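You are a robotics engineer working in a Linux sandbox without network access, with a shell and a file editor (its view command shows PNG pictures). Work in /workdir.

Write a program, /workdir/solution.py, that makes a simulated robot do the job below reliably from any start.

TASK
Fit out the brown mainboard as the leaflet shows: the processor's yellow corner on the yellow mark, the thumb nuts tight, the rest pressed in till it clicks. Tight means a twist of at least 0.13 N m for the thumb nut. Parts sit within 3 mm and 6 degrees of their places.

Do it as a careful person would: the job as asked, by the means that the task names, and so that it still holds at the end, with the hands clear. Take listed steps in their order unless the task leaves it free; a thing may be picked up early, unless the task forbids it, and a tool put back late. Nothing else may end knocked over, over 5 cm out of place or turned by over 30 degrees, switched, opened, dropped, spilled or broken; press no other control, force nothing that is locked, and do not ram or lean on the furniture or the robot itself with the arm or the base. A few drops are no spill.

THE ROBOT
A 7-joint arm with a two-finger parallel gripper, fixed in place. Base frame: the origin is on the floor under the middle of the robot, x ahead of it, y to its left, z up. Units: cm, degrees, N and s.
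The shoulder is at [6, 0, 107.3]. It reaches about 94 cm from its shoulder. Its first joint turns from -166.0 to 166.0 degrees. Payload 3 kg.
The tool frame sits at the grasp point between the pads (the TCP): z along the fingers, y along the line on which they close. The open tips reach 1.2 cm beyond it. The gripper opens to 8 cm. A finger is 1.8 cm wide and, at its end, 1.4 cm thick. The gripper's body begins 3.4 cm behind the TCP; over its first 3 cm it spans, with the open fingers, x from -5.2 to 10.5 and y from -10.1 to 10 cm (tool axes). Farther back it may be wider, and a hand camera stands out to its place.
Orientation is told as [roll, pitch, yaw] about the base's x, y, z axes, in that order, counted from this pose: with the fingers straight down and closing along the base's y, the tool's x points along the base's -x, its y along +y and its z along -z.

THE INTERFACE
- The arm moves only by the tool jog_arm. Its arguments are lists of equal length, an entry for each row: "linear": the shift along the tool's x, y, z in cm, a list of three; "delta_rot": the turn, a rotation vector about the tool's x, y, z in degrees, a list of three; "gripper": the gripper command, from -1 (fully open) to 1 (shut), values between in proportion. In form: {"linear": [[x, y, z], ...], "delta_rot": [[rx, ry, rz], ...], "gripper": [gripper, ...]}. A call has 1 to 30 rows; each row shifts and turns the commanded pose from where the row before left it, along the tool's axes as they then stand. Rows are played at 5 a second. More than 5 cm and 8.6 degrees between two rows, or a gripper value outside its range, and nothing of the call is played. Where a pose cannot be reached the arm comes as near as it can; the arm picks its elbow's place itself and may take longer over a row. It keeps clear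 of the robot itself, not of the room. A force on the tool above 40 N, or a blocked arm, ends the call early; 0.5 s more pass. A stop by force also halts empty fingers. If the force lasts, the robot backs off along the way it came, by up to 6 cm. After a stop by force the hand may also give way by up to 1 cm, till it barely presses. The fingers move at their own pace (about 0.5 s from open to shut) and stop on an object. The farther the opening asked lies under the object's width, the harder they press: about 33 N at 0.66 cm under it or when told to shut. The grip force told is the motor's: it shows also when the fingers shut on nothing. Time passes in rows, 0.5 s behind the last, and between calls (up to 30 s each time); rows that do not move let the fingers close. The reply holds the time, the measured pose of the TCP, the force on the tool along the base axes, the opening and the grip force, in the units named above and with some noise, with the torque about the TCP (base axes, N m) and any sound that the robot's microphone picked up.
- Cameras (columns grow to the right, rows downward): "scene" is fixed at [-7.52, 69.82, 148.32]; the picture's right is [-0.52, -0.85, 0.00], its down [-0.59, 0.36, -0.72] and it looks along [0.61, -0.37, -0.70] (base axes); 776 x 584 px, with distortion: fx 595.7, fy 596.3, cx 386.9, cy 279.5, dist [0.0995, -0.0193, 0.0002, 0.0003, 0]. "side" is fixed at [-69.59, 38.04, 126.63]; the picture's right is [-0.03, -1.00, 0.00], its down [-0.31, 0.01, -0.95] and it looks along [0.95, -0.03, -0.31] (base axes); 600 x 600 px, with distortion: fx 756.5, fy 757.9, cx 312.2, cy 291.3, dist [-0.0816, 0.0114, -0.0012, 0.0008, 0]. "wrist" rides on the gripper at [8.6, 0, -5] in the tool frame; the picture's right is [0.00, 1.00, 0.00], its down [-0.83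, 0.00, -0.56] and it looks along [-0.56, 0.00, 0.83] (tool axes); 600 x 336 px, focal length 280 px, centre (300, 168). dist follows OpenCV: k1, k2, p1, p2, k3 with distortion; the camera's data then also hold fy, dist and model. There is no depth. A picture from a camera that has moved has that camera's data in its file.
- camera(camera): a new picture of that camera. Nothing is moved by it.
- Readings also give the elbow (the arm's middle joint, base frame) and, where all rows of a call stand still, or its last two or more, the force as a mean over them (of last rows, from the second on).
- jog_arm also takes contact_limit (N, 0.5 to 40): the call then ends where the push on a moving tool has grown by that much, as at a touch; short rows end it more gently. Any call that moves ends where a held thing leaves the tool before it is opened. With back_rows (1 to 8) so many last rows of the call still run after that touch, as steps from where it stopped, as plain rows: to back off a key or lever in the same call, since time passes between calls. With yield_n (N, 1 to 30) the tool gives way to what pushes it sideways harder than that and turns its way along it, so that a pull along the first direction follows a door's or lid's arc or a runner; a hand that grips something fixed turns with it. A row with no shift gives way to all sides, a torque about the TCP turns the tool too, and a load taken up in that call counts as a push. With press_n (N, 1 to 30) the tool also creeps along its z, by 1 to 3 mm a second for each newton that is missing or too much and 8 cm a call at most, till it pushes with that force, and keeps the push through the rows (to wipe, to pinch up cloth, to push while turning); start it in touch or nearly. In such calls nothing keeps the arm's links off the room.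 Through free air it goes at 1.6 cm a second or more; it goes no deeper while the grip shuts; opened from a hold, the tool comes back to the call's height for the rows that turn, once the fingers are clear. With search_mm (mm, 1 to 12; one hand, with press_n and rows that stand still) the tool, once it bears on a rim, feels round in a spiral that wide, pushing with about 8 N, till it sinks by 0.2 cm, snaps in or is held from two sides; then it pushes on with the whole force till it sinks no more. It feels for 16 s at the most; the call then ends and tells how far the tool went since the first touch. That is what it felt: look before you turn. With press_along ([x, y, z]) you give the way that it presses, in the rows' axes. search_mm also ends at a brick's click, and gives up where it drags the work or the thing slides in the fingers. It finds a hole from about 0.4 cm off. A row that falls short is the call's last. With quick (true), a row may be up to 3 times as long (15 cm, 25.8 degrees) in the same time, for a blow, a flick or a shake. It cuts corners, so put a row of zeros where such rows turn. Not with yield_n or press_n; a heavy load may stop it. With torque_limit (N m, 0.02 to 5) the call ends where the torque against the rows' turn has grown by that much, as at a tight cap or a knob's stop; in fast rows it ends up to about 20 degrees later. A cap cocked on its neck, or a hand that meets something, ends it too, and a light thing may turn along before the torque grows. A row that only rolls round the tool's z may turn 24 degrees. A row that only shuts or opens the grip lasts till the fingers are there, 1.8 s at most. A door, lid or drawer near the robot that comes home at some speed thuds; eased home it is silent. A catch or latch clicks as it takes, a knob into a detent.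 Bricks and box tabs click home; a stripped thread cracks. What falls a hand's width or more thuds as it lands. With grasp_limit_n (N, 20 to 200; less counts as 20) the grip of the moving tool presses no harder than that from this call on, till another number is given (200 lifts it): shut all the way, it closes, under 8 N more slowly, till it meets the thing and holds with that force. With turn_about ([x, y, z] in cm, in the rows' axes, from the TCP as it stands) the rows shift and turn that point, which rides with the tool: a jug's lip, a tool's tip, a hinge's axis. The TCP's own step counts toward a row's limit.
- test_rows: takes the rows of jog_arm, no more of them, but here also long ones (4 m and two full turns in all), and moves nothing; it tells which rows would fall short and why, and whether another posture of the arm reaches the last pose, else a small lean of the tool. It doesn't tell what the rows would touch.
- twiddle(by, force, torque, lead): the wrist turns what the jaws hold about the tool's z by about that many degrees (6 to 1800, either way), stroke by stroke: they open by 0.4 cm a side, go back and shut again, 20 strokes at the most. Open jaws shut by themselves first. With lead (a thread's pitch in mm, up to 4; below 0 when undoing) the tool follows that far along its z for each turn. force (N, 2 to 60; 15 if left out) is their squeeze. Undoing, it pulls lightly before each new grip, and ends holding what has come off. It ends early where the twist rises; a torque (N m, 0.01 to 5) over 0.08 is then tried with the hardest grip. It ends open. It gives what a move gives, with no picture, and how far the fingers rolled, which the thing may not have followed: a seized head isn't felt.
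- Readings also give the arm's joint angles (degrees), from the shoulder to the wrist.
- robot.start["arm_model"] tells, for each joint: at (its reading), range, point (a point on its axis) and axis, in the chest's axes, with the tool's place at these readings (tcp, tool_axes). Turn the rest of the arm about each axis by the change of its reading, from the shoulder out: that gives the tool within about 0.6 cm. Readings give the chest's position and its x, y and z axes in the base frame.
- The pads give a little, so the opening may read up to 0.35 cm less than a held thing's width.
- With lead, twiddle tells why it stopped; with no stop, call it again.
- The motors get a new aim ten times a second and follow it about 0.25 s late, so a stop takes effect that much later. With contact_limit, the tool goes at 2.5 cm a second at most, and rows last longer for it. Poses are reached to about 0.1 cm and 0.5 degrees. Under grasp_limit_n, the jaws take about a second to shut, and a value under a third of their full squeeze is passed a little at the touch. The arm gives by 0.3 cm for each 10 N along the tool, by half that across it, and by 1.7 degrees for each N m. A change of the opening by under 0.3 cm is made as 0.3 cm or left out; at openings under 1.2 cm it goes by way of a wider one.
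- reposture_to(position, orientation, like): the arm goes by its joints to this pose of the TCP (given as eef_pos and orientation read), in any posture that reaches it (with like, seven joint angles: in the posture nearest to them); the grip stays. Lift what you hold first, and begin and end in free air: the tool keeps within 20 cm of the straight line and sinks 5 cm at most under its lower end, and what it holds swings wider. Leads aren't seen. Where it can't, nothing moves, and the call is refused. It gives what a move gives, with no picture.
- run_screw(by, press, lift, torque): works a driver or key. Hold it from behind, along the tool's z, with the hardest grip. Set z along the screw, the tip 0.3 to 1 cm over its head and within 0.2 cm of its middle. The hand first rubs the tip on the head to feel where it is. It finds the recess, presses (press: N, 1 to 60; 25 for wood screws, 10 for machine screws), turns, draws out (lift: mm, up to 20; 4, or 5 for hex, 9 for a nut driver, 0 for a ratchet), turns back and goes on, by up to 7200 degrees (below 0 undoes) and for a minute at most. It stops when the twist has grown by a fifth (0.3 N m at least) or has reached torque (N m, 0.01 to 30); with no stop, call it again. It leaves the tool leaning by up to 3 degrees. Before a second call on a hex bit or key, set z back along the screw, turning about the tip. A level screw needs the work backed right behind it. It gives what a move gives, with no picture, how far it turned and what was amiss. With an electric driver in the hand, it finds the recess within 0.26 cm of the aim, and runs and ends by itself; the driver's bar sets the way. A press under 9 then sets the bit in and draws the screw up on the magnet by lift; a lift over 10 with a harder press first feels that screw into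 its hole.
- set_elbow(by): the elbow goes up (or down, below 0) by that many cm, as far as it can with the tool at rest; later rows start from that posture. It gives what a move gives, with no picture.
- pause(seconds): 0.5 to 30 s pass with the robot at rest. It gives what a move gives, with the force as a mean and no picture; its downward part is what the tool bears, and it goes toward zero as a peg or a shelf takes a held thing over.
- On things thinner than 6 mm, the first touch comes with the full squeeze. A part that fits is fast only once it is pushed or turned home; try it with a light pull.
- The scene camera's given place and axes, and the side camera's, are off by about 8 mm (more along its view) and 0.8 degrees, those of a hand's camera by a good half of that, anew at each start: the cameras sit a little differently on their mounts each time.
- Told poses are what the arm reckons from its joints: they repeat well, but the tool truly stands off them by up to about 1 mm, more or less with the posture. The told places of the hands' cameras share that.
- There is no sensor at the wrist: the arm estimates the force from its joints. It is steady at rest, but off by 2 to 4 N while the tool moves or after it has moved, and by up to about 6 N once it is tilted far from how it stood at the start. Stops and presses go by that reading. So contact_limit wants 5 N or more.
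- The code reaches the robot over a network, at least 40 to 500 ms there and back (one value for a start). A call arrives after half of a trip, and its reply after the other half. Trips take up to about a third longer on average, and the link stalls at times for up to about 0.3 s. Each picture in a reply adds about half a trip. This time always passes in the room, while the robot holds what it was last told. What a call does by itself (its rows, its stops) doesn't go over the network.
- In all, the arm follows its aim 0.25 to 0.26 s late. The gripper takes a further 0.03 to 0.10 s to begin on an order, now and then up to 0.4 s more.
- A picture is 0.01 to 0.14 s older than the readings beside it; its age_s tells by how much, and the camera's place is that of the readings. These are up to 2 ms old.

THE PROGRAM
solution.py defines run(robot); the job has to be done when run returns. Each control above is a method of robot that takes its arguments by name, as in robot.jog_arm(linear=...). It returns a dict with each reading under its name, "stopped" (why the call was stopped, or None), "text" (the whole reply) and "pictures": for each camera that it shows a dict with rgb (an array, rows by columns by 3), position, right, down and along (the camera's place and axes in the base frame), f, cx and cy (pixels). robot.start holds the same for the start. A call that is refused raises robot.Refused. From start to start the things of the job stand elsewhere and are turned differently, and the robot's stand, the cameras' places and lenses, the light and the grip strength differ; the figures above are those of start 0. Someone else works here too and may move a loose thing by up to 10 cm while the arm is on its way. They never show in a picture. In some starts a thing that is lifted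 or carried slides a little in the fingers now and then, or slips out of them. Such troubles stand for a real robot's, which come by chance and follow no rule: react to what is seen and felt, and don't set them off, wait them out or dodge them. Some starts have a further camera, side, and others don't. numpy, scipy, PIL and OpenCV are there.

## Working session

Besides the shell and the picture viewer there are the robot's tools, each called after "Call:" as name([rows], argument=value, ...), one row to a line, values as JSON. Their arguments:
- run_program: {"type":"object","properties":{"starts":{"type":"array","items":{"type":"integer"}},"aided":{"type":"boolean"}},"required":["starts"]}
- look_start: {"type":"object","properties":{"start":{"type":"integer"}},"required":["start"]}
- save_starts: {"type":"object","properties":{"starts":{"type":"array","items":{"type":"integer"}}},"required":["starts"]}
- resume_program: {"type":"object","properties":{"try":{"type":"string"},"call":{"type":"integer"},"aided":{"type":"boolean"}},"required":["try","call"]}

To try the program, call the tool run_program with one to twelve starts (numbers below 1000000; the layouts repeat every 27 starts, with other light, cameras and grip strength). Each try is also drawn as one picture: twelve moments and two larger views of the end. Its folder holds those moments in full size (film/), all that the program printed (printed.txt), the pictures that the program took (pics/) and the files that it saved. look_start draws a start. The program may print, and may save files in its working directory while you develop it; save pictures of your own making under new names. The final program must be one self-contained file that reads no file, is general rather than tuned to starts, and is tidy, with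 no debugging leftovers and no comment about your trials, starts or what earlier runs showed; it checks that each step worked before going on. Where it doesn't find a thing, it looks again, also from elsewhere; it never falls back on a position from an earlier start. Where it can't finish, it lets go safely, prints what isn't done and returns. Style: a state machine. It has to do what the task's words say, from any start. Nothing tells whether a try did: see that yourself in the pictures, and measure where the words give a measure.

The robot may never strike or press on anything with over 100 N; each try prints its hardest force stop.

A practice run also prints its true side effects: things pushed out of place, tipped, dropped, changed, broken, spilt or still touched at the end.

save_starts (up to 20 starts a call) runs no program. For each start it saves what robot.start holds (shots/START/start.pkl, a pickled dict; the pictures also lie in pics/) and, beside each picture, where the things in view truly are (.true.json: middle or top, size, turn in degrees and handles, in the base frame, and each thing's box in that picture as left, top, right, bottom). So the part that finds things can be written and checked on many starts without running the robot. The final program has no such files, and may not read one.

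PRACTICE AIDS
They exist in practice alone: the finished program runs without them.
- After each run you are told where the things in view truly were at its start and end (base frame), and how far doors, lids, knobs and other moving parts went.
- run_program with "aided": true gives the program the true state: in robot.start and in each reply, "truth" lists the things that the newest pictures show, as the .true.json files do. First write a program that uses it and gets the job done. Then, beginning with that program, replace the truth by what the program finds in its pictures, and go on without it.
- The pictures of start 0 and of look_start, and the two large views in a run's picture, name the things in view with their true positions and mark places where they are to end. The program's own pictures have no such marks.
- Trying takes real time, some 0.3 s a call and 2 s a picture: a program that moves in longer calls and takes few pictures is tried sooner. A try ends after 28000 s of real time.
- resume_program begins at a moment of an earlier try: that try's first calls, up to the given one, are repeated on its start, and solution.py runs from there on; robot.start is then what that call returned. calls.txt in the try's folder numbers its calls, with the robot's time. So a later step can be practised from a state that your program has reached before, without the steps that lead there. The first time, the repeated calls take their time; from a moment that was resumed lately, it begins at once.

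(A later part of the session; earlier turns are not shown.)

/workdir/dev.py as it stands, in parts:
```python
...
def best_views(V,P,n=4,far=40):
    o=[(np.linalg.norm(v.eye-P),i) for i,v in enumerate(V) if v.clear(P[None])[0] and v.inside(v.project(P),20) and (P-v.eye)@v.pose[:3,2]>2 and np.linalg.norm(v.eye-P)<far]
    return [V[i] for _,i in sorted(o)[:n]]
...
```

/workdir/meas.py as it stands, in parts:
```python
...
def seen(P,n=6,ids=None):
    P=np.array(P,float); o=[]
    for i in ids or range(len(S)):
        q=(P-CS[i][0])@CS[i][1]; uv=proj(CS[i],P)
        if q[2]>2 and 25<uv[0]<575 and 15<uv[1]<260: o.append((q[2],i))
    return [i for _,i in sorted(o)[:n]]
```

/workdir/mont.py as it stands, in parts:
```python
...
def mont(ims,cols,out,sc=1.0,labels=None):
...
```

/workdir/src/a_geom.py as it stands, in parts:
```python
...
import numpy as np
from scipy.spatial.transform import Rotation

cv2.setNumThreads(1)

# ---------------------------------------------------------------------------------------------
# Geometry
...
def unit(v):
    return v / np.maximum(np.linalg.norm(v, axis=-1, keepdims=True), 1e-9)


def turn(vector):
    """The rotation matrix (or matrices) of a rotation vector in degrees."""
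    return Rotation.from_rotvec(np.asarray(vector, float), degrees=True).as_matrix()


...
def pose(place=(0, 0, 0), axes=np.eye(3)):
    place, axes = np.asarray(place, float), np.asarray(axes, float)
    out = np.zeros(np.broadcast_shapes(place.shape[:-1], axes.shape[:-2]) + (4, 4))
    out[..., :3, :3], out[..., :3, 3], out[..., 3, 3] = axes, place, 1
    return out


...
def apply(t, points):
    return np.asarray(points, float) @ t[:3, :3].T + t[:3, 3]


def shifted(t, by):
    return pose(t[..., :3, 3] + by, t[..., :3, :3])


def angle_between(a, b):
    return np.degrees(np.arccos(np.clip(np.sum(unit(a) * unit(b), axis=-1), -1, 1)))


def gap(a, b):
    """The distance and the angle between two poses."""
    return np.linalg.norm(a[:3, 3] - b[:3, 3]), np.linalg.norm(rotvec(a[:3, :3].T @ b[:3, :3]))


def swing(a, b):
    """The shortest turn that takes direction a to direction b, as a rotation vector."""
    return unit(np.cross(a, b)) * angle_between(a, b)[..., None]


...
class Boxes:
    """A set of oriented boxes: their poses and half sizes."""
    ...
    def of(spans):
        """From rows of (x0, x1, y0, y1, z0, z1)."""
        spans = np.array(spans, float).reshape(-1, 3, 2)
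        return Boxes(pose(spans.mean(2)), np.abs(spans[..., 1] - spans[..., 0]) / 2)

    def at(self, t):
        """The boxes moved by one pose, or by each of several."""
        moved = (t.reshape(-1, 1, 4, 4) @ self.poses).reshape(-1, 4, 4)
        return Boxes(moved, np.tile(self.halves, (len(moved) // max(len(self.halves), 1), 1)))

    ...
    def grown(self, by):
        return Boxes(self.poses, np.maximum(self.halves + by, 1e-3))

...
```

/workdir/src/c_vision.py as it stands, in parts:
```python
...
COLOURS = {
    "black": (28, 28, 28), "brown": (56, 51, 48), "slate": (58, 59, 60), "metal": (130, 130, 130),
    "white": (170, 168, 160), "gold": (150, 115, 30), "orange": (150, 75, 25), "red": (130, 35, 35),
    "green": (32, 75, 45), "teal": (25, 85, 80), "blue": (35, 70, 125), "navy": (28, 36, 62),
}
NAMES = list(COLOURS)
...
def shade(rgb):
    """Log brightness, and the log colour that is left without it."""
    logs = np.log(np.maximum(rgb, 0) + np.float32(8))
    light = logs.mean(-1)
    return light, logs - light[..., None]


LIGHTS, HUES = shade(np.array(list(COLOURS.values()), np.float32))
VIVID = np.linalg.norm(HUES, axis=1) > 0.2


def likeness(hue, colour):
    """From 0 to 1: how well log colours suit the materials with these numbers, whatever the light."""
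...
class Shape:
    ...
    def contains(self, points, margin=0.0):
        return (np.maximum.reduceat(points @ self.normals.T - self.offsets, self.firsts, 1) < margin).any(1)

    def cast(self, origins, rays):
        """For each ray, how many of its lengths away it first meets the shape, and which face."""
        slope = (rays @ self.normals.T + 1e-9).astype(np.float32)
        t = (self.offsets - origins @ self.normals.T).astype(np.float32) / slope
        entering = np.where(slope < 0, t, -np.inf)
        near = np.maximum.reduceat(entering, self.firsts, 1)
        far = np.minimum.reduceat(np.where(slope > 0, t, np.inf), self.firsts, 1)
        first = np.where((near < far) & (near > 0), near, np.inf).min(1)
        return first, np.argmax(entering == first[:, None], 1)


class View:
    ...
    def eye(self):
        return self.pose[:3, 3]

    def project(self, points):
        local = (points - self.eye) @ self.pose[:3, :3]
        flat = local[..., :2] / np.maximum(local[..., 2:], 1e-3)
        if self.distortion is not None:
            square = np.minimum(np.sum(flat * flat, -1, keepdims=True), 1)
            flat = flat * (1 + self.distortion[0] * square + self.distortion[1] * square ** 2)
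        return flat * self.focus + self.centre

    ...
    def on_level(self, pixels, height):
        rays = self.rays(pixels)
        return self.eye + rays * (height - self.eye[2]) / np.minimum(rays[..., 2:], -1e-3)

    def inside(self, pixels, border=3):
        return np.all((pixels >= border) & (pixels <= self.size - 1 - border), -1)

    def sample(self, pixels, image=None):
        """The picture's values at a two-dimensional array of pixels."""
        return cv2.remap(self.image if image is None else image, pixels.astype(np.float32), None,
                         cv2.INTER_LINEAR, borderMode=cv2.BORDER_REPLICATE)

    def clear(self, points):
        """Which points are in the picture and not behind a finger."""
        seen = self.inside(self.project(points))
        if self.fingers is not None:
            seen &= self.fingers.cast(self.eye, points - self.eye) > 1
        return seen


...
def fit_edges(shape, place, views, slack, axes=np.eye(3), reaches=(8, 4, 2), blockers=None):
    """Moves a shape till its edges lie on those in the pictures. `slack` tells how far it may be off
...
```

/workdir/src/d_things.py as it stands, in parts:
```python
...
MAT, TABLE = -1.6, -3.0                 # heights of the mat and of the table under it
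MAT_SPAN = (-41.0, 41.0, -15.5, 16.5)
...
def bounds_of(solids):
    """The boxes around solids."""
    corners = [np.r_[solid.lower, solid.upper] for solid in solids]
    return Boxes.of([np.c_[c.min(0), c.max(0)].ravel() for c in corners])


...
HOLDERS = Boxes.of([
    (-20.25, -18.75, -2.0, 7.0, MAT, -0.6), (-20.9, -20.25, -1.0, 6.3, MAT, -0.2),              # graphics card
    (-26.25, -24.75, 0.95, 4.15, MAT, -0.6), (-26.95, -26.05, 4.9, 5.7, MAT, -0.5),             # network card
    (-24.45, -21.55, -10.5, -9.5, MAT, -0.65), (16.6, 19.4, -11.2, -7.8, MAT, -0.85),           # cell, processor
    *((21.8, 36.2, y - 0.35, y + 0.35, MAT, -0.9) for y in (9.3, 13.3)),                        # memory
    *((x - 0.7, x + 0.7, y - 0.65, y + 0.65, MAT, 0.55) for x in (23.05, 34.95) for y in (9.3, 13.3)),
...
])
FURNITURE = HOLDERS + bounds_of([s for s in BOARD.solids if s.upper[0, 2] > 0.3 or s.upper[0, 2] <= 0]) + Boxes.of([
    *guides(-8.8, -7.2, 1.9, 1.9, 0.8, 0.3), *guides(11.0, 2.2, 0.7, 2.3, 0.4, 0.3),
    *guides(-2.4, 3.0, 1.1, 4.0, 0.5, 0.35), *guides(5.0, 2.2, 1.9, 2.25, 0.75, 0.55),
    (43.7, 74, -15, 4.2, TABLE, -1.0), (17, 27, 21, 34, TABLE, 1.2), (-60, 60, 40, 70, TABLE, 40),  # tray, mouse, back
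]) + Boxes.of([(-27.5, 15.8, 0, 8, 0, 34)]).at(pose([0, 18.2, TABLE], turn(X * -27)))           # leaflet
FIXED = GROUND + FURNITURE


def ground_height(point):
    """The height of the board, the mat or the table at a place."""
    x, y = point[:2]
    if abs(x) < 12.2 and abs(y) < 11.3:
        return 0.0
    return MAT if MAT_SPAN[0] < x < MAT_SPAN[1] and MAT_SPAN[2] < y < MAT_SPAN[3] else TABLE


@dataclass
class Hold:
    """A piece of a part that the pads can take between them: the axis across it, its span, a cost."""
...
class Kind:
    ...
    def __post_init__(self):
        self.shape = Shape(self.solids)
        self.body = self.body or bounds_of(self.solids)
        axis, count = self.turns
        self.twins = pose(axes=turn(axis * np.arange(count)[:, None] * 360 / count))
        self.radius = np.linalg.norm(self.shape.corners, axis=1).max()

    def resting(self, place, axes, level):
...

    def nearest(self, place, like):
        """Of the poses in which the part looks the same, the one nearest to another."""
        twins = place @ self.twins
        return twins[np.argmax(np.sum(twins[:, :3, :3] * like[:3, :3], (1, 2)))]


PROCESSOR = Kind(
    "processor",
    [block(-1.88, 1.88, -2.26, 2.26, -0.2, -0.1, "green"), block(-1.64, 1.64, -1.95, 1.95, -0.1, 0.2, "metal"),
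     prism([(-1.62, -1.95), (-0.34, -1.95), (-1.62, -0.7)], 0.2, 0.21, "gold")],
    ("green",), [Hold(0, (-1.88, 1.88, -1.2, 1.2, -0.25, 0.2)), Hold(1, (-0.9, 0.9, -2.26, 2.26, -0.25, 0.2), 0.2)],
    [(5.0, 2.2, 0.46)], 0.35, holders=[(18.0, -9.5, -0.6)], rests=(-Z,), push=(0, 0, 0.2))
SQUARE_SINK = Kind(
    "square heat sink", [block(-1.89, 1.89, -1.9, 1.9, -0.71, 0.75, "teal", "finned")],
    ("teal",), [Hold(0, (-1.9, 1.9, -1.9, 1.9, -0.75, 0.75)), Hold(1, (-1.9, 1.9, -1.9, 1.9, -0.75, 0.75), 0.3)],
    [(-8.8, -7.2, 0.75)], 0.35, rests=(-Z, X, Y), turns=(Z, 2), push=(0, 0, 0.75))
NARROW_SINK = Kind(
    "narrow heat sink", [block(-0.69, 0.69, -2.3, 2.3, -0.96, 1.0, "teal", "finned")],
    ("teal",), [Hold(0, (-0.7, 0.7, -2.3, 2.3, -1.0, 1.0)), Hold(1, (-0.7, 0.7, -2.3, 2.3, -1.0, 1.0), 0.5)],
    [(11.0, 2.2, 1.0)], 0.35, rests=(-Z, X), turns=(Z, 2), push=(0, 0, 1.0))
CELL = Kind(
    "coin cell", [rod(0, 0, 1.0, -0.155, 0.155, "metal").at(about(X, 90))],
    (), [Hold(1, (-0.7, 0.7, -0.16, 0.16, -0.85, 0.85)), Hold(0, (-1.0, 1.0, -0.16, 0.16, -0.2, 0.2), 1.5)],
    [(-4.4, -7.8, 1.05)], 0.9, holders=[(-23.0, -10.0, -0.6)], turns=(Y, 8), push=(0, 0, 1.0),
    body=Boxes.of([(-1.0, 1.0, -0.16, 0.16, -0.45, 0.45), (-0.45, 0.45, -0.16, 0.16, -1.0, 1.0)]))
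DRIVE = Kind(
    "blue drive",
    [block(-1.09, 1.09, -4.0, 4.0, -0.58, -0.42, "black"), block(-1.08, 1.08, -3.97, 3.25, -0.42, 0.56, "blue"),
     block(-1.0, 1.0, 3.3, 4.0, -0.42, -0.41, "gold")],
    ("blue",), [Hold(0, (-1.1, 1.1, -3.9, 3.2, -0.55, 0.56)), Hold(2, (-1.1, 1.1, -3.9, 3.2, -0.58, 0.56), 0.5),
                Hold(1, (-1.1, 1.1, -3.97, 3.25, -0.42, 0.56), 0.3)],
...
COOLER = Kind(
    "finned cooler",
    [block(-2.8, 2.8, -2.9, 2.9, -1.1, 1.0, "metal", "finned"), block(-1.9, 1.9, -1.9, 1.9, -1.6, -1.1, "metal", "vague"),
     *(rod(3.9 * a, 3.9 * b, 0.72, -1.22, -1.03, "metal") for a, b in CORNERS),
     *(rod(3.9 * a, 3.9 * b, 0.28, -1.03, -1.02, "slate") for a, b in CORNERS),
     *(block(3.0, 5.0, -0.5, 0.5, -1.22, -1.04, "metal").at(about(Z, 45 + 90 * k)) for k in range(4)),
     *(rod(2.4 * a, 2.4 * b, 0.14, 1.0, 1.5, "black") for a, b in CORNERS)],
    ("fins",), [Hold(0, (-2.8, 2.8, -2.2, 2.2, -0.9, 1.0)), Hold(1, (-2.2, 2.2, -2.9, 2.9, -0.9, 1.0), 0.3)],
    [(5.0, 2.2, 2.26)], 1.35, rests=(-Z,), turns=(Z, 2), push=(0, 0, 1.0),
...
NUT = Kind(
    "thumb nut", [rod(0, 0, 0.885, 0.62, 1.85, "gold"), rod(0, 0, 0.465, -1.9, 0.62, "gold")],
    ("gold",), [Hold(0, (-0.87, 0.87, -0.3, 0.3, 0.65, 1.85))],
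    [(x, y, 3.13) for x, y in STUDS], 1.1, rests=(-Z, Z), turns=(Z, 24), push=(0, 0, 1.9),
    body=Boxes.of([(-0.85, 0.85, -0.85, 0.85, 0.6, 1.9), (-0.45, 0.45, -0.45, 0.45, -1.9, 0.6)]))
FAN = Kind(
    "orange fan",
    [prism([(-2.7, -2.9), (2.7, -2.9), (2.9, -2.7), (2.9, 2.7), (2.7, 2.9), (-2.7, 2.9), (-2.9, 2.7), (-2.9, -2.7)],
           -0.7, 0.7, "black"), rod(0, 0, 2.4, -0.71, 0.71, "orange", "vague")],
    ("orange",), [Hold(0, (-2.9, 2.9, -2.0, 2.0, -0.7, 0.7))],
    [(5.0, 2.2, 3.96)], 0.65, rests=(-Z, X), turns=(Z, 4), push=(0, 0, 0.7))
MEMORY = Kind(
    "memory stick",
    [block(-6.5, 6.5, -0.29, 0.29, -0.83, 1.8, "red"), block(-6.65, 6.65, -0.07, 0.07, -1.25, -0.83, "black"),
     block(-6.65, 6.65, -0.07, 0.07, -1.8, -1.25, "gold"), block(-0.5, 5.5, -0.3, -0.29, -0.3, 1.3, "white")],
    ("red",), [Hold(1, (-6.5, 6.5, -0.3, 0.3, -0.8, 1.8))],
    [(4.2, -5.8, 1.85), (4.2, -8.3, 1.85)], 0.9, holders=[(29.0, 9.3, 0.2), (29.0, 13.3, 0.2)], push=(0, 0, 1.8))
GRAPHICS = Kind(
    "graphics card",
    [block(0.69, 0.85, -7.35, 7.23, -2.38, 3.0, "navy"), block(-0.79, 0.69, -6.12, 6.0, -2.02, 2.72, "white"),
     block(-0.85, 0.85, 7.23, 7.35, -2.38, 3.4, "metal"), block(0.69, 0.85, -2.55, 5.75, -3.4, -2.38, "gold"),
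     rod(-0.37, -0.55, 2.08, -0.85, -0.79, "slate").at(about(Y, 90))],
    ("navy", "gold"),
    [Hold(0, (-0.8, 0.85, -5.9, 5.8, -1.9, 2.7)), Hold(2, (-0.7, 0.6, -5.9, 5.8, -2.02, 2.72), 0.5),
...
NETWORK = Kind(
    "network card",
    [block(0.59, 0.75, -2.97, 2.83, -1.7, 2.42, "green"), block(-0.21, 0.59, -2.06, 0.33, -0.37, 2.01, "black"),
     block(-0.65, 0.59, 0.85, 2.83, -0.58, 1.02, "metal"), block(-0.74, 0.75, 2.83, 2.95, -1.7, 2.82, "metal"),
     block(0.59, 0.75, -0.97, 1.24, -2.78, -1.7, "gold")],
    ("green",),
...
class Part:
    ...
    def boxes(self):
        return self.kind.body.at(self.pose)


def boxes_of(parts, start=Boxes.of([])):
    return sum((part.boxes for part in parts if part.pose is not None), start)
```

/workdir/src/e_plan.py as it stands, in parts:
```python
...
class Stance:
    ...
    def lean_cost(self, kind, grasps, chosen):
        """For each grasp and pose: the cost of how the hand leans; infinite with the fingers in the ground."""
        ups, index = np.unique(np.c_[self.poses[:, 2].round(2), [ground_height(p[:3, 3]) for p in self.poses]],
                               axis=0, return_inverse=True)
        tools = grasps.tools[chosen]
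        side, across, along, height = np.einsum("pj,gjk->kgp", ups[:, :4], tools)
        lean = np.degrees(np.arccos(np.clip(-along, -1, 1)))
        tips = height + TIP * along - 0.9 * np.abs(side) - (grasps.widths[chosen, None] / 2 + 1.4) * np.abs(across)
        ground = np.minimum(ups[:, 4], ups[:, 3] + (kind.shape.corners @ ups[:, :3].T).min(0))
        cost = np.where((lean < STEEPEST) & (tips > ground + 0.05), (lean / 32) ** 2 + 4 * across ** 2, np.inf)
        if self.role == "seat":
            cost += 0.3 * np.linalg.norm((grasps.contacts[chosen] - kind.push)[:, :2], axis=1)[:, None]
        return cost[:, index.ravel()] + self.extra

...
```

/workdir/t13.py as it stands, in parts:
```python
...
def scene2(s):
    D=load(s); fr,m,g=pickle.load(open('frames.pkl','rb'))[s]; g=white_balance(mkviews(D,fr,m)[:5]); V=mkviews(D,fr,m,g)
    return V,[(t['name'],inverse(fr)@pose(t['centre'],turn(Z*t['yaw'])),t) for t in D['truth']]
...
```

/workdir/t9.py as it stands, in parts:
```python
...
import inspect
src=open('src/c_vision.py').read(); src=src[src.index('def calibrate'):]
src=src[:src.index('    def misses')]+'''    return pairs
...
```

View /workdir/view/m.jpg

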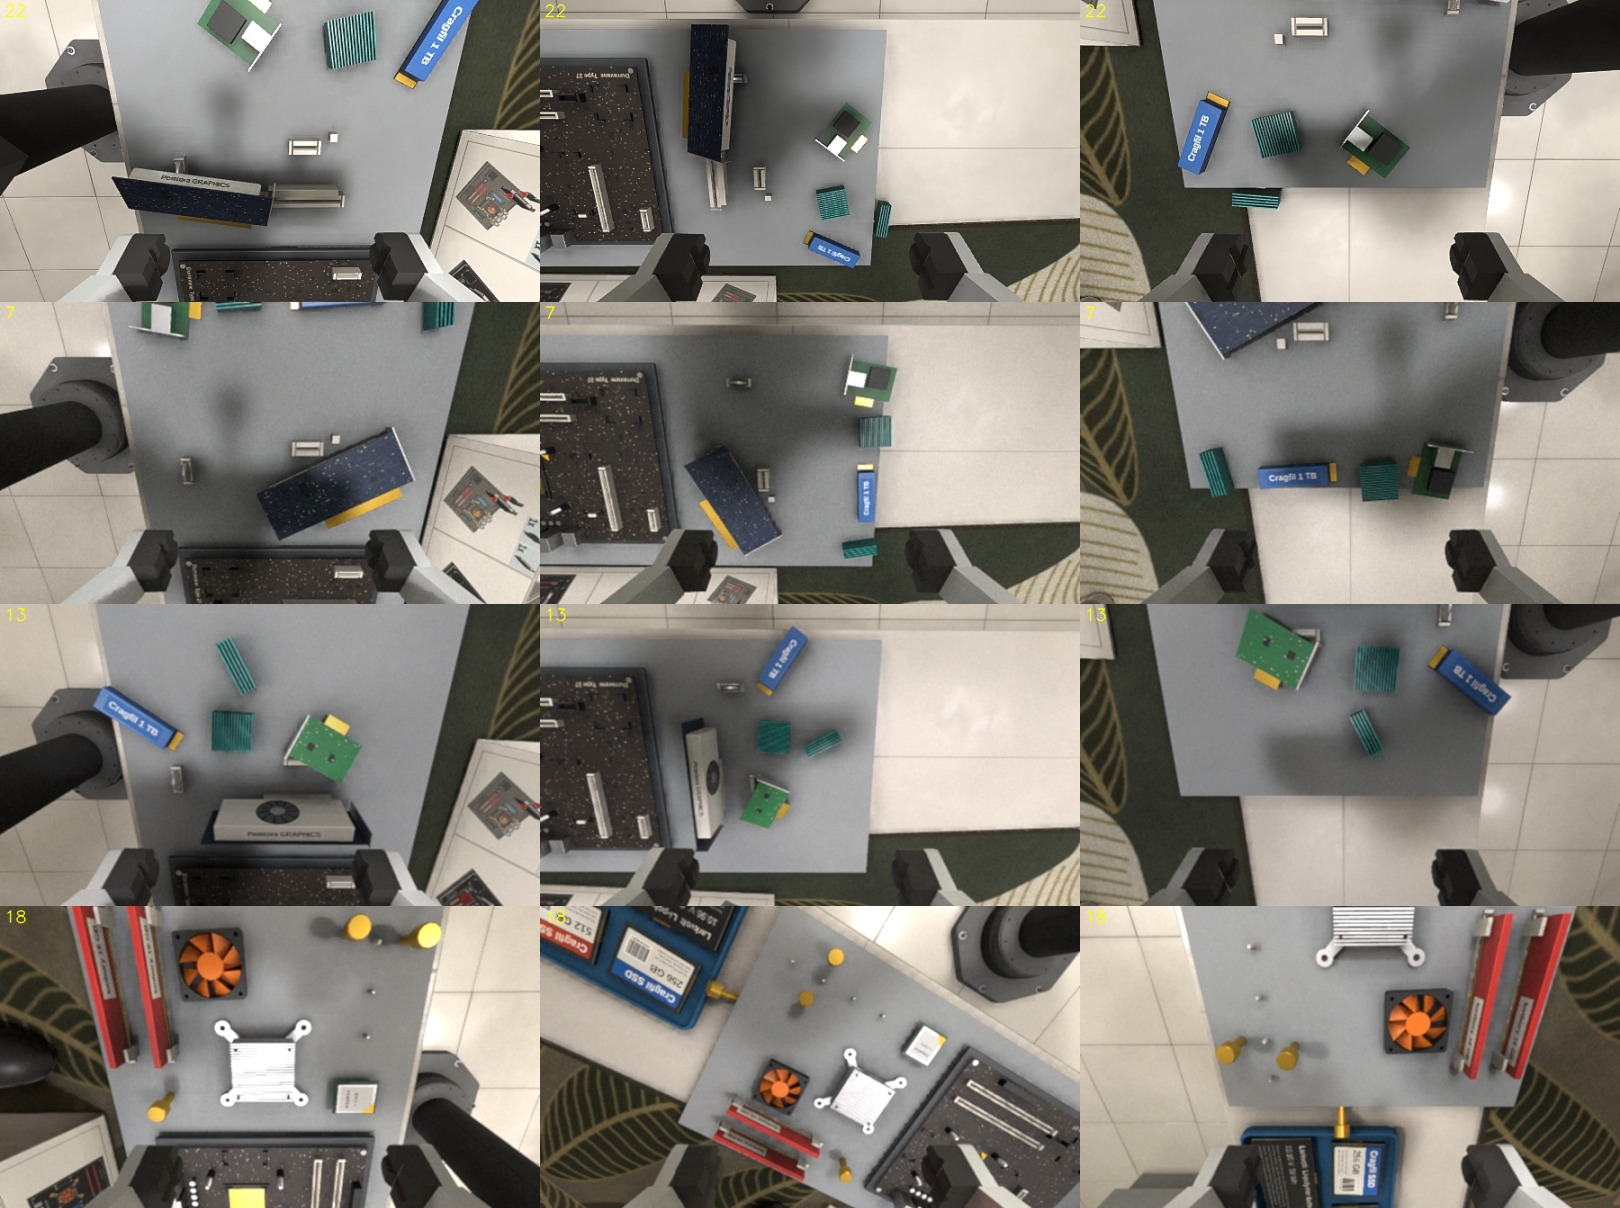

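```bash
cd /workdir && python - <<'EOF'
p='src/c_vision.py'; s=open(p).read()
s=s.replace('''    "black": (28, 28, 28), "brown": (56, 51, 48), "slate": (58, 59, 60), "metal": (130, 130, 130),
    "white": (170, 168, 160), "gold": (150, 115, 30), "orange": (150, 75, 25), "red": (130, 35, 35),
    "green": (32, 75, 45), "teal": (25, 85, 80), "blue": (35, 70, 125), "navy": (28, 36, 62),
''','''    "black": (26, 26, 26), "brown": (50, 45, 42), "slate": (50, 51, 52), "metal": (115, 115, 115),
    "white": (150, 147, 140), "gold": (110, 86, 28), "orange": (120, 58, 22), "red": (100, 32, 29),
    "green": (36, 68, 42), "teal": (26, 62, 59), "blue": (44, 72, 110), "navy": (26, 30, 42),
''')
s=s.replace('''VIVID = np.linalg.norm(HUES, axis=1) > 0.2
''','''VIVID = np.linalg.norm(HUES, axis=1) > 0.33
''')
s=s.replace('''    def cast(self, origins, rays):
        """For each ray, how many of its lengths away it first meets the shape, and which face."""''','''    @functools.cached_property
    def patches(self):
        """Points spread evenly over the bare surface, the faces that they lie on, and the area of each."""
        triangles = [(k, face[0], face[i - 1], face[i]) for k, face in enumerate(self.faces) for i in range(2, len(face))]
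        face, a, b, c = (np.array(column) for column in zip(*triangles))
        areas = np.cumsum(np.linalg.norm(np.cross(b - a, c - a), axis=1) / 2)
        count = 3000
        k = np.searchsorted(areas, RANDOM.random(count) * areas[-1])
        s, t = np.sort(RANDOM.random((2, count, 1)), 0)
        points = a[k] * s + b[k] * (t - s) + c[k] * (1 - t)
        bare = ~self.contains(points + 0.005 * self.normals[face[k]])
        return points[bare], face[k][bare], areas[-1] / count

    def cast(self, origins, rays):
        """For each ray, how many of its lengths away it first meets the shape, and which face."""''')
s=s.replace('''    def clear(self, points):''','''    def covered(self, boxes):
        """Which pixels these boxes cover."""
        mask = np.zeros(self.image.shape[:2], np.uint8)
        for corners in boxes.corners().reshape(-1, 8, 3):
            if ((corners - self.eye) @ self.pose[:3, 2]).max() > 0:
                outline = cv2.convexHull(np.clip(self.project(corners), -1e6, 1e6).round().astype(np.int32))
                cv2.fillConvexPoly(mask, outline, 1)
        return mask > 0

    @functools.cached_property
    def evidence(self):
        """For each pixel and material, from -1 to 1: how it speaks for that material and against the ground."""
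        light, hue = shade(cv2.GaussianBlur(self.image, None, 0.7))
        level = np.exp(light) - 8
        ground = cv2.resize(cv2.medianBlur(np.clip(level[::4, ::4], 0, 255).astype(np.uint8), 41), tuple(self.size))
        grain = np.sqrt(cv2.GaussianBlur((light - cv2.GaussianBlur(light, None, 1.5)) ** 2, None, 2.0))
        tinted = np.clip((np.linalg.norm(hue, axis=2) - 0.22) / 0.2, 0, 1)
        dark = np.clip((52 - level) / 20, -1, 1)
        bright = np.clip((light - np.log(ground + 8.0) - 0.05) / 0.2, -0.15, 0.7) + np.clip(grain / 0.06 - 0.5, 0, 0.7)
        maps = []
        for k, name in enumerate(NAMES):
            if VIVID[k]:
                unclear = np.clip((16 - level) / 8, 0, 1) + np.clip((level - 150) / 40, 0, 0.8)
                maps.append(np.maximum(2 * likeness(hue, k) - 1, unclear - 1))
            elif name == "navy":
                blue = np.clip((hue[..., 2] - hue[..., 0]) / 0.2, 0, 1)
                maps.append(np.minimum(dark + 0.5, 0.3 + 0.7 * blue) - 2 * tinted * (1 - blue))
            else:
                maps.append((np.minimum(bright, 1) if name in ("metal", "white") else 0.5 * dark) - 1.3 * tinted)
        return np.clip(np.dstack(maps), -1, 1).astype(np.float16)

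    def clear(self, points):''')
open(p,'w').write(s)
p='src/a_geom.py'; s=open(p).read()
s=s.replace('''cv2.setNumThreads(1)
''','''cv2.setNumThreads(1)
RANDOM = np.random.default_rng(0)
''')
open(p,'w').write(s)

p='src/d_things.py'; s=open(p).read()
a=s.index('def ground_height'); b=s.index('@dataclass\nclass Hold')
s=s[:a]+'''def ground_height(points):
    """The height of the board, the mat or the table at places."""
    x, y = points[..., 0], points[..., 1]
    on_mat = (MAT_SPAN[0] < x) & (x < MAT_SPAN[1]) & (MAT_SPAN[2] < y) & (y < MAT_SPAN[3])
    return np.where((np.abs(x) < 12.2) & (np.abs(y) < 11.3), 0.0, np.where(on_mat, MAT, TABLE))


'''+s[b:]
s=s.replace('''FURNITURE = HOLDERS + bounds_of(''','''SCENERY = (Boxes.of([(43.7, 74, -15, 4.2, TABLE, -1.0), (17, 27, 21, 34, TABLE, 1.2)])              # tray, mouse
           + Boxes.of([(-27.5, 15.8, 0, 8, 0, 34)]).at(pose([0, 18.2, TABLE], turn(X * -27))))          # leaflet
FURNITURE = HOLDERS + SCENERY + bounds_of(''')
s=s.replace('''    (43.7, 74, -15, 4.2, TABLE, -1.0), (17, 27, 21, 34, TABLE, 1.2), (-60, 60, 40, 70, TABLE, 40),  # tray, mouse, back
]) + Boxes.of([(-27.5, 15.8, 0, 8, 0, 34)]).at(pose([0, 18.2, TABLE], turn(X * -27)))           # leaflet
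''','''    (-60, 60, 40, 70, TABLE, 40),       # all that stands at the back of the table
])
''')
s=s.replace('''    ("green",), [Hold(0, (-1.88''','''    ("green", "gold"), [Hold(0, (-1.88''').replace('''    (), [Hold(1, (-0.7''','''    ("metal",), [Hold(1, (-0.7''').replace('("fins",)','("metal",)').replace('("navy", "gold"),','("navy", "white", "gold"),')
s=s.replace('''    def nearest(self, place, like):''','''    def clearance(self, poses):
        """For each pose, how high the part's lowest point is above the ground."""
        points = self.outline @ np.swapaxes(poses[..., :3, :3], -1, -2) + poses[..., None, :3, 3]
        return (points[..., 2] - ground_height(points)).min(-1)

    def nearest(self, place, like):''')
s=s.replace('''        self.radius = np.linalg.norm(self.shape.corners, axis=1).max()
''','''        self.outline = self.shape.corners[ConvexHull(self.shape.corners).vertices]
        self.radius = np.linalg.norm(self.outline, axis=1).max()
''')
open(p,'w').write(s)
p='src/a_geom.py'; s=open(p).read()
s=s.replace('from scipy.spatial.transform','from scipy.spatial import ConvexHull\nfrom scipy.spatial.transform')
open(p,'w').write(s)
p='src/e_plan.py'; s=open(p).read()
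s=s.replace('[ground_height(p[:3, 3]) for p in self.poses]','ground_height(self.poses[:, :3, 3])')
open(p,'w').write(s)
EOF
cat >> src/f_find.py <<'EOF'


BENCH = (-56.0, 50.0, -18.0, 22.0)      # where the middle of a part may be
CUBE = Rotation.create_group("O").as_matrix()
DECOYS = SCENERY + HOLDERS + Boxes.of([(-13.1, 13.1, -12.3, 12.3, -0.7, 1.0), (-0.4, 9.2, 9.3, 11.3, 0, 2.9)])


@dataclass
class Sighting:
    pose: np.ndarray
    support: float                      # the share of its edges that the pictures bear out
    colour: float                       # how far its colours agree, from -1 to 1
    merit: float                        # for choosing between poses

    @property
    def sure(self):
        return self.support > 0.5 and self.support + 0.5 * self.colour > 0.75


class Search:
    """Looks for one kind of part in some views, leaving out what the known parts cover."""

    def __init__(self, kind, views, known):
        self.kind, self.views, self.blockers = kind, views, boxes_of(known, HOLDERS)
        self.masks = [1.0 - (view.covered(boxes_of(known).grown(0.1)) | view.covered(view.fingers.grown(0.15)))
                      for view in views]
        self.trust = [1 - 0.6 * view.covered(DECOYS) for view in views]

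    def colour_score(self, poses, count, wary=True):
        """For each pose, the evidence summed over the surface that the views show, and that surface."""
        shape = self.kind.shape
        points, faces, area = shape.patches
        area, points, faces = area * max(len(points) / count, 1), points[:count], faces[:count]
        points, normals = (np.float32(p @ poses[:, :3, :3].transpose(0, 2, 1)) for p in (points, shape.normals[faces]))
        points += poses[:, None, :3, 3]
        score, shown = np.zeros((2, len(poses)))
        for view, mask, trust in zip(self.views, self.masks, self.trust):
            k = np.flatnonzero(view.inside(view.project(poses[:, :3, 3]), -120))
            pixels = view.project(points[k])
            weights = area * np.maximum(np.sum(unit(view.eye - points[k]) * normals[k], 2), 0) * view.inside(pixels, 0)
            column, row = np.moveaxis(np.clip(pixels + 0.5, 0, view.size - 1).astype(int), 2, 0)
            weights *= mask[row, column]
            values = view.evidence[row, column, shape.colours[faces]]
            score[k] += np.sum(weights * (np.minimum(values, values * trust[row, column]) if wary else values), 1)
            shown[k] += weights.sum(1)
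        return score, shown

    def proposals(self, count):
        """Poses on the ground that put one of the part's key colours on a pixel of that colour."""
        kind, out = self.kind, [np.zeros((0, 4, 4))]
        points, faces, _ = kind.shape.patches
        for key, (view, mask, trust) in itertools.product(kind.keys, zip(self.views, self.masks, self.trust)):
            chance = (np.maximum(view.evidence[..., NAMES.index(key)] - 0.4, 0) * mask * trust ** 2).ravel()
            n = int(min(count / len(kind.keys) / len(self.views), 20 * chance.sum()))
            if n:
                pixels = np.array(np.divmod(RANDOM.choice(len(chance), n, p=chance / chance.sum()), view.size[0])).T
                axes = CUBE[RANDOM.integers(24, size=n)]
                axes[:n // 3] = np.eye(3)
                axes[3 * n // 4:] = Rotation.random(n - 3 * n // 4, RANDOM).as_matrix()
                axes = turn(Z * RANDOM.uniform(0, 360, (n, 1))) @ axes
                spots = (axes @ RANDOM.choice(points[kind.shape.colours[faces] == NAMES.index(key)], n)[..., None])[..., 0]
                heights = np.full((n, 1), MAT)
                for _ in range(2):
                    poses = pose(view.on_level(pixels[:, ::-1], heights) - spots, axes)
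                    heights -= kind.clearance(poses)[:, None]
                out.append(poses)
        return np.concatenate(out)

    def rating(self, poses, count):
        x, y = poses[:, :2, 3].T
        lift = np.minimum(self.kind.clearance(poses), 6)
        score = self.colour_score(poses, count)[0]
        score -= np.abs(score) * (0.02 * np.abs(lift) + 0.5 * np.maximum(-0.15 - lift, 0))
        return np.where((BENCH[0] < x) & (x < BENCH[1]) & (BENCH[2] < y) & (y < BENCH[3]), score, -np.inf)

    def distinct(self, poses, scores, most, distance, angle):
        """The best poses, leaving out those that are like a better one."""
        order, kept = np.argsort(-scores)[:1500], []
        while len(order) and len(kept) < most and scores[order[0]] > 0:
            kept.append(order[0])
            twins = (poses[order[0]] @ self.kind.twins)[:, :3, :3].reshape(-1, 9)
            cosine = ((poses[order, :3, :3].reshape(-1, 9) @ twins.T).max(1) - 1) / 2
            apart = np.linalg.norm(poses[order, :3, 3] - poses[order[0], :3, 3], axis=1)
            order = order[(apart > distance) | (cosine < np.cos(np.radians(angle)))]
        return poses[kept]

    def climb(self, poses):
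        """Moves each pose by ever smaller random steps to where its colours agree best."""
        for size in np.geomspace(1.0, 0.12, 10):
            steps = RANDOM.normal(size=(len(poses), 30, 6)) * size * RANDOM.uniform(0.3, 1, (len(poses), 30, 1))
            steps[:, ::2, 2:5], steps[:, 0] = 0, 0
            tried = pose(poses[:, None, :3, 3] + steps[..., :3] * (0.3 + 0.1 * self.kind.radius),
                         turn(steps[..., 3:].reshape(-1, 3) * 16).reshape(-1, 30, 3, 3) @ poses[:, None, :3, :3])
            scores = self.rating(tried.reshape(-1, 4, 4), 160).reshape(-1, 30)
            poses = tried[np.arange(len(poses)), scores.argmax(1)]
        return poses

    def fin_score(self, place):
        """From -1 to 1: whether the pictures show stripes on just those faces where the fins are seen."""
        shape, score, total = self.kind.shape, 0.0, 1e-6
        points, faces, _ = shape.patches
        points, normals = points[shape.finned[faces]], shape.normals[faces[shape.finned[faces]]]
        points = points * (1 - 0.2 * (1 - np.abs(normals)))
        for view, normal in itertools.product(self.views, np.r_[np.eye(3), -np.eye(3)]):
            on_face = apply(place, points[normals @ normal > 0.9][:200])
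            on_face = on_face[view.clear(on_face)]
            sight = view.eye - place[:3, 3]
            facing = unit(sight) @ place[:3, :3] @ normal
            if len(on_face) > 10 and facing > 0.2:
                along, across = (np.mean(np.abs(np.subtract(*(
                    shade(view.sample(view.project(on_face + s * 0.08 * axis)[None]))[0] for s in (1, -1)))))
                    for axis in place[:3, :3].T[np.abs(normal) < 0.5][::-1])
                stripes = (across - along) / (across + along + 0.08)
                weight = len(on_face) * facing / (sight @ sight)
                score += weight * (-abs(stripes) if abs(normal[0]) > 0.5 or normal[2] < -0.5 else stripes)
                total += weight
        return score / total

    def judge(self, place, slack, reaches=(6, 3, 2)):
        """Fits the part's edges from a pose, and tells how well all agrees there."""
        views = [view for view in self.views if view.inside(view.project(place[:3, 3]), -40)]
        views = sorted(views, key=lambda view: np.linalg.norm(view.eye - place[:3, 3]))[:4]
        if not views:
            return Sighting(place, 0.0, 0.0, -1.0)
        fit = fit_edges(self.kind.shape, place, views, slack, reaches=reaches, blockers=self.blockers)
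        (score,), (shown,) = self.colour_score(fit.pose[None], 1500, wary=False)
        support, colour = fit.support * fit.count / (fit.count + 3), score / (shown + 0.5)
        fins = self.fin_score(fit.pose) if self.kind.shape.finned.any() else 0.0
        return Sighting(fit.pose, support, colour, support + 0.8 * colour + 0.6 * fins)

    def settled(self, sighting):
        """The sighting in a holder or flat on the ground, if it is near that and agrees as well there."""
        kind, place, options = self.kind, sighting.pose, []
        down = CUBE[np.argmax(CUBE[:, 2] @ place[2, :3]), 2]
        lean = swing(place[:3, :3] @ down, Z)
        level = pose(place[:3, 3], turn(lean) @ place[:3, :3])
        lift = kind.clearance(level)
        if np.linalg.norm(lean) < 5 + 25 / kind.radius and abs(lift) < 0.7:
            options.append(self.judge(shifted(level, -lift * Z), FLAT))
        return max(options + [sighting], key=lambda s: s.merit + 0.07 * (s is not sighting))

    def best(self, hints=()):
        """The likeliest sighting. Hints are poses that the part may still have."""
        kind = self.kind
        found = [self.judge(hint, FLAT) for hint in hints]
        poses = self.proposals(9000)
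        poses = self.distinct(poses, self.rating(poses, 80), 24, 0.4 * kind.radius, 35)
        if len(poses):
            poses = self.climb(poses)
            first = poses[np.argmax(self.rating(poses, 600))]
            others = pose(first[:3, 3], first[:3, :3] @ CUBE)
            others = self.distinct(others, self.rating(others, 200), 8, 1, 35)
            poses = np.concatenate([poses, self.climb(others)]) if len(others) else poses
            scores = self.rating(poses, 600)
            poses = self.distinct(poses, scores - 0.55 * scores.max(), 10, 0.3 * kind.radius, 25)
            found += [self.settled(self.judge(place, FREE)) for place in poses]
        return max(found, key=lambda s: s.merit, default=Sighting(np.eye(4), 0.0, 0.0, -1.0))
EOF
python - <<'EOF'
p='/workdir/src/f_find.py'; s=open(p).read()
s=s.replace('''CUBE = Rot''','''FLAT = [0.4, 0.4, 0.05, 0.3, 0.3, 5]    # how far a fit may move a part that rests flat, and any other
FREE = [0.5, 0.5, 0.5, 8, 8, 8]
CUBE = Rot''')
open(p,'w').write(s)
EOF
cat > t15.py <<'EOF'
from t13 import *
ORDER=[GRAPHICS,MEMORY,COOLER,FAN,DRIVE,NETWORK,SQUARE_SINK,NARROW_SINK,PROCESSOR,NUT,CELL]
def check(kind,S,T):
    c=[(np.linalg.norm(P[:3,3]-S.pose[:3,3]),i) for i,(n,P,t) in enumerate(T) if n==kind.name]
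    if not c: return 'no truth',True
    d,i=min(c); P,t=T[i][1:]; tilt=angle_between(S.pose[:3,2],Z); tt=t.get('tilt',0)
    a=gap(kind.nearest(S.pose,P),P)[1] if tt<3 else abs(tilt-tt)
    return f"d {d:.2f} ang {a:.0f} tilt {tilt:.0f}/{tt}", d>.35 or a>7
if __name__=='__main__':
  for s in map(int,sys.argv[1:]):
    V,T=scene2(s); V=[v for v in V if v.tag in 'LR']; known=[]; t0=time.time(); lines=[]
    for kind in ORDER:
        for _ in kind.seats:
            t=time.time(); hints=[pose(h) for h in kind.holders if all(gap(pose(h),p.pose)[0]>1 for p in known)]
            S=Search(kind,V,known).best(hints); txt,bad=check(kind,S,T)
            if bad or not S.sure or os.environ.get('ALL'): print(s,f"{kind.name:17} sup {S.support:.2f} col {S.colour:.2f} m {S.merit:.2f}",S.pose[:3,3].round(1),txt,f"{time.time()-t:.1f}s",'BAD' if bad else '','' if S.sure else 'UNSURE')
            if S.sure: known.append(Part(kind,S.pose))
    print(s,'took',round(time.time()-t0))
EOF
ALL=1 OMP_NUM_THREADS=1 python t15.py 22
```

```text
22 graphics card     sup 0.86 col 0.87 m 1.56 [-20.3  -8.3   0.1] d 0.25 ang 0 tilt 63/63 2.6s  
22 memory stick      sup 0.96 col 0.48 m 1.34 [29.  13.3  0.2] d 0.05 ang 0 tilt 0/0 1.4s  
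22 memory stick      sup 0.97 col 0.47 m 1.34 [29.   9.3  0.2] d 0.09 ang 0 tilt 0/0 0.7s  
22 finned cooler     sup 0.90 col 0.87 m 1.77 [23.2  2.1  0. ] d 0.08 ang 0 tilt 0/0 2.4s  
22 orange fan        sup 0.94 col 0.46 m 1.31 [35.1  0.5 -0.9] d 0.10 ang 180 tilt 180/0 1.5s BAD 
22 blue drive        sup 0.85 col 0.72 m 1.43 [-35.1  13.3  -1. ] d 0.05 ang 0 tilt 0/0 1.5s  
22 network card      sup 0.30 col 0.14 m 0.41 [-36.2  -4.    0.8] d 1.88 ang 73 tilt 17/90 1.5s BAD UNSURE
22 square heat sink  sup 0.79 col 0.43 m 1.36 [-35.1   6.   -1.1] d 0.20 ang 33 tilt 33/0 1.4s BAD 
22 narrow heat sink  sup 0.71 col 0.50 m 1.50 [-42.4   9.1  -1.4] d 0.57 ang 30 tilt 36/6 1.1s BAD 
22 processor         sup 0.37 col 0.41 m 0.70 [17.9 -9.5 -0.6] d 0.13 ang 0 tilt 0/0 1.7s  UNSURE
22 thumb nut         sup 0.88 col 0.83 m 1.54 [17.8 14.9  0.3] d 0.04 ang 7 tilt 0/0 1.4s BAD 
22 thumb nut         sup 0.82 col 0.80 m 1.46 [ 41.7 -10.9  -1.1] d 0.20 ang 10 tilt 10/0 1.2s BAD 
22 thumb nut         sup 0.84 col 0.78 m 1.46 [28.8 -8.   0.3] d 0.08 ang 5 tilt 0/0 1.0s  
22 thumb nut         sup 0.77 col 0.44 m 1.13 [ 25.1 -14.    0.3] d 0.03 ang 4 tilt 0/0 1.5s  
22 coin cell         sup 0.57 col 0.82 m 1.23 [-35.5  -1.9  -1.4] d 14.89 ang 83 tilt 90/7 1.6s BAD 
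22 took 22
```

```bash
cd /workdir && cat > t16.py <<'EOF'
from t13 import *
s=int(sys.argv[1]); V,T=scene2(s); V=[v for v in V if v.tag in 'LR']; ims=[];L=[]
for i in map(int,sys.argv[2].split(',')):
    v=V[i]; ims.append(np.clip(v.image*1.3,0,255).astype(np.uint8)[:,:,::-1]); L.append('')
    for n in sys.argv[3].split(','):
        ims.append(((v.evidence[...,NAMES.index(n)].astype(np.float32)+1)*127).astype(np.uint8)); L.append(n)
mont(ims,3,'view/m.jpg',.8,L)
EOF
OMP_NUM_THREADS=1 python t16.py 22 2,3 green,teal,metal,black,gold; python - <<'EOF'
import os; os.chdir('/workdir')
from t13 import *
for s in (22,13,7,0):
  V,T=scene2(s); P=[P for n,P,t in T if n=='network card'][0][:3,3]
  for v in best_views(V,P,3):
    px=v.project(P)+np.random.uniform(-1,1,(3000,2))*280*3/np.linalg.norm(v.eye-P); c=v.sample(px[None])[0]; l,h=shade(c); g=(h[:,1]>.12)&(h[:,0]<0)
    print(s,g.sum(),np.median(c[g],0).round(),np.median(h[g],0).round(2))
EOF
```

```text
22 1013 [40. 67. 47.] [-0.2   0.27 -0.07]
22 1012 [18. 36. 22.] [-0.25  0.35 -0.08]
22 665 [ 86. 112.  89.] [-0.09  0.14 -0.06]
13 1927 [46. 77. 54.] [-0.2   0.26 -0.07]
13 1703 [25. 54. 32.] [-0.28  0.35 -0.07]
13 2193 [ 63. 109.  76.] [-0.22  0.27 -0.05]
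7 953 [18. 33. 20.] [-0.17  0.25 -0.06]
7 1124 [38. 62. 45.] [-0.17  0.24 -0.06]
7 929 [13. 24. 15.] [-0.17  0.26 -0.08]
0 743 [39. 66. 45.] [-0.18  0.25 -0.07]
0 975 [18. 35. 21.] [-0.2   0.32 -0.11]
0 1133 [50. 77. 56.] [-0.17  0.24 -0.07]
```

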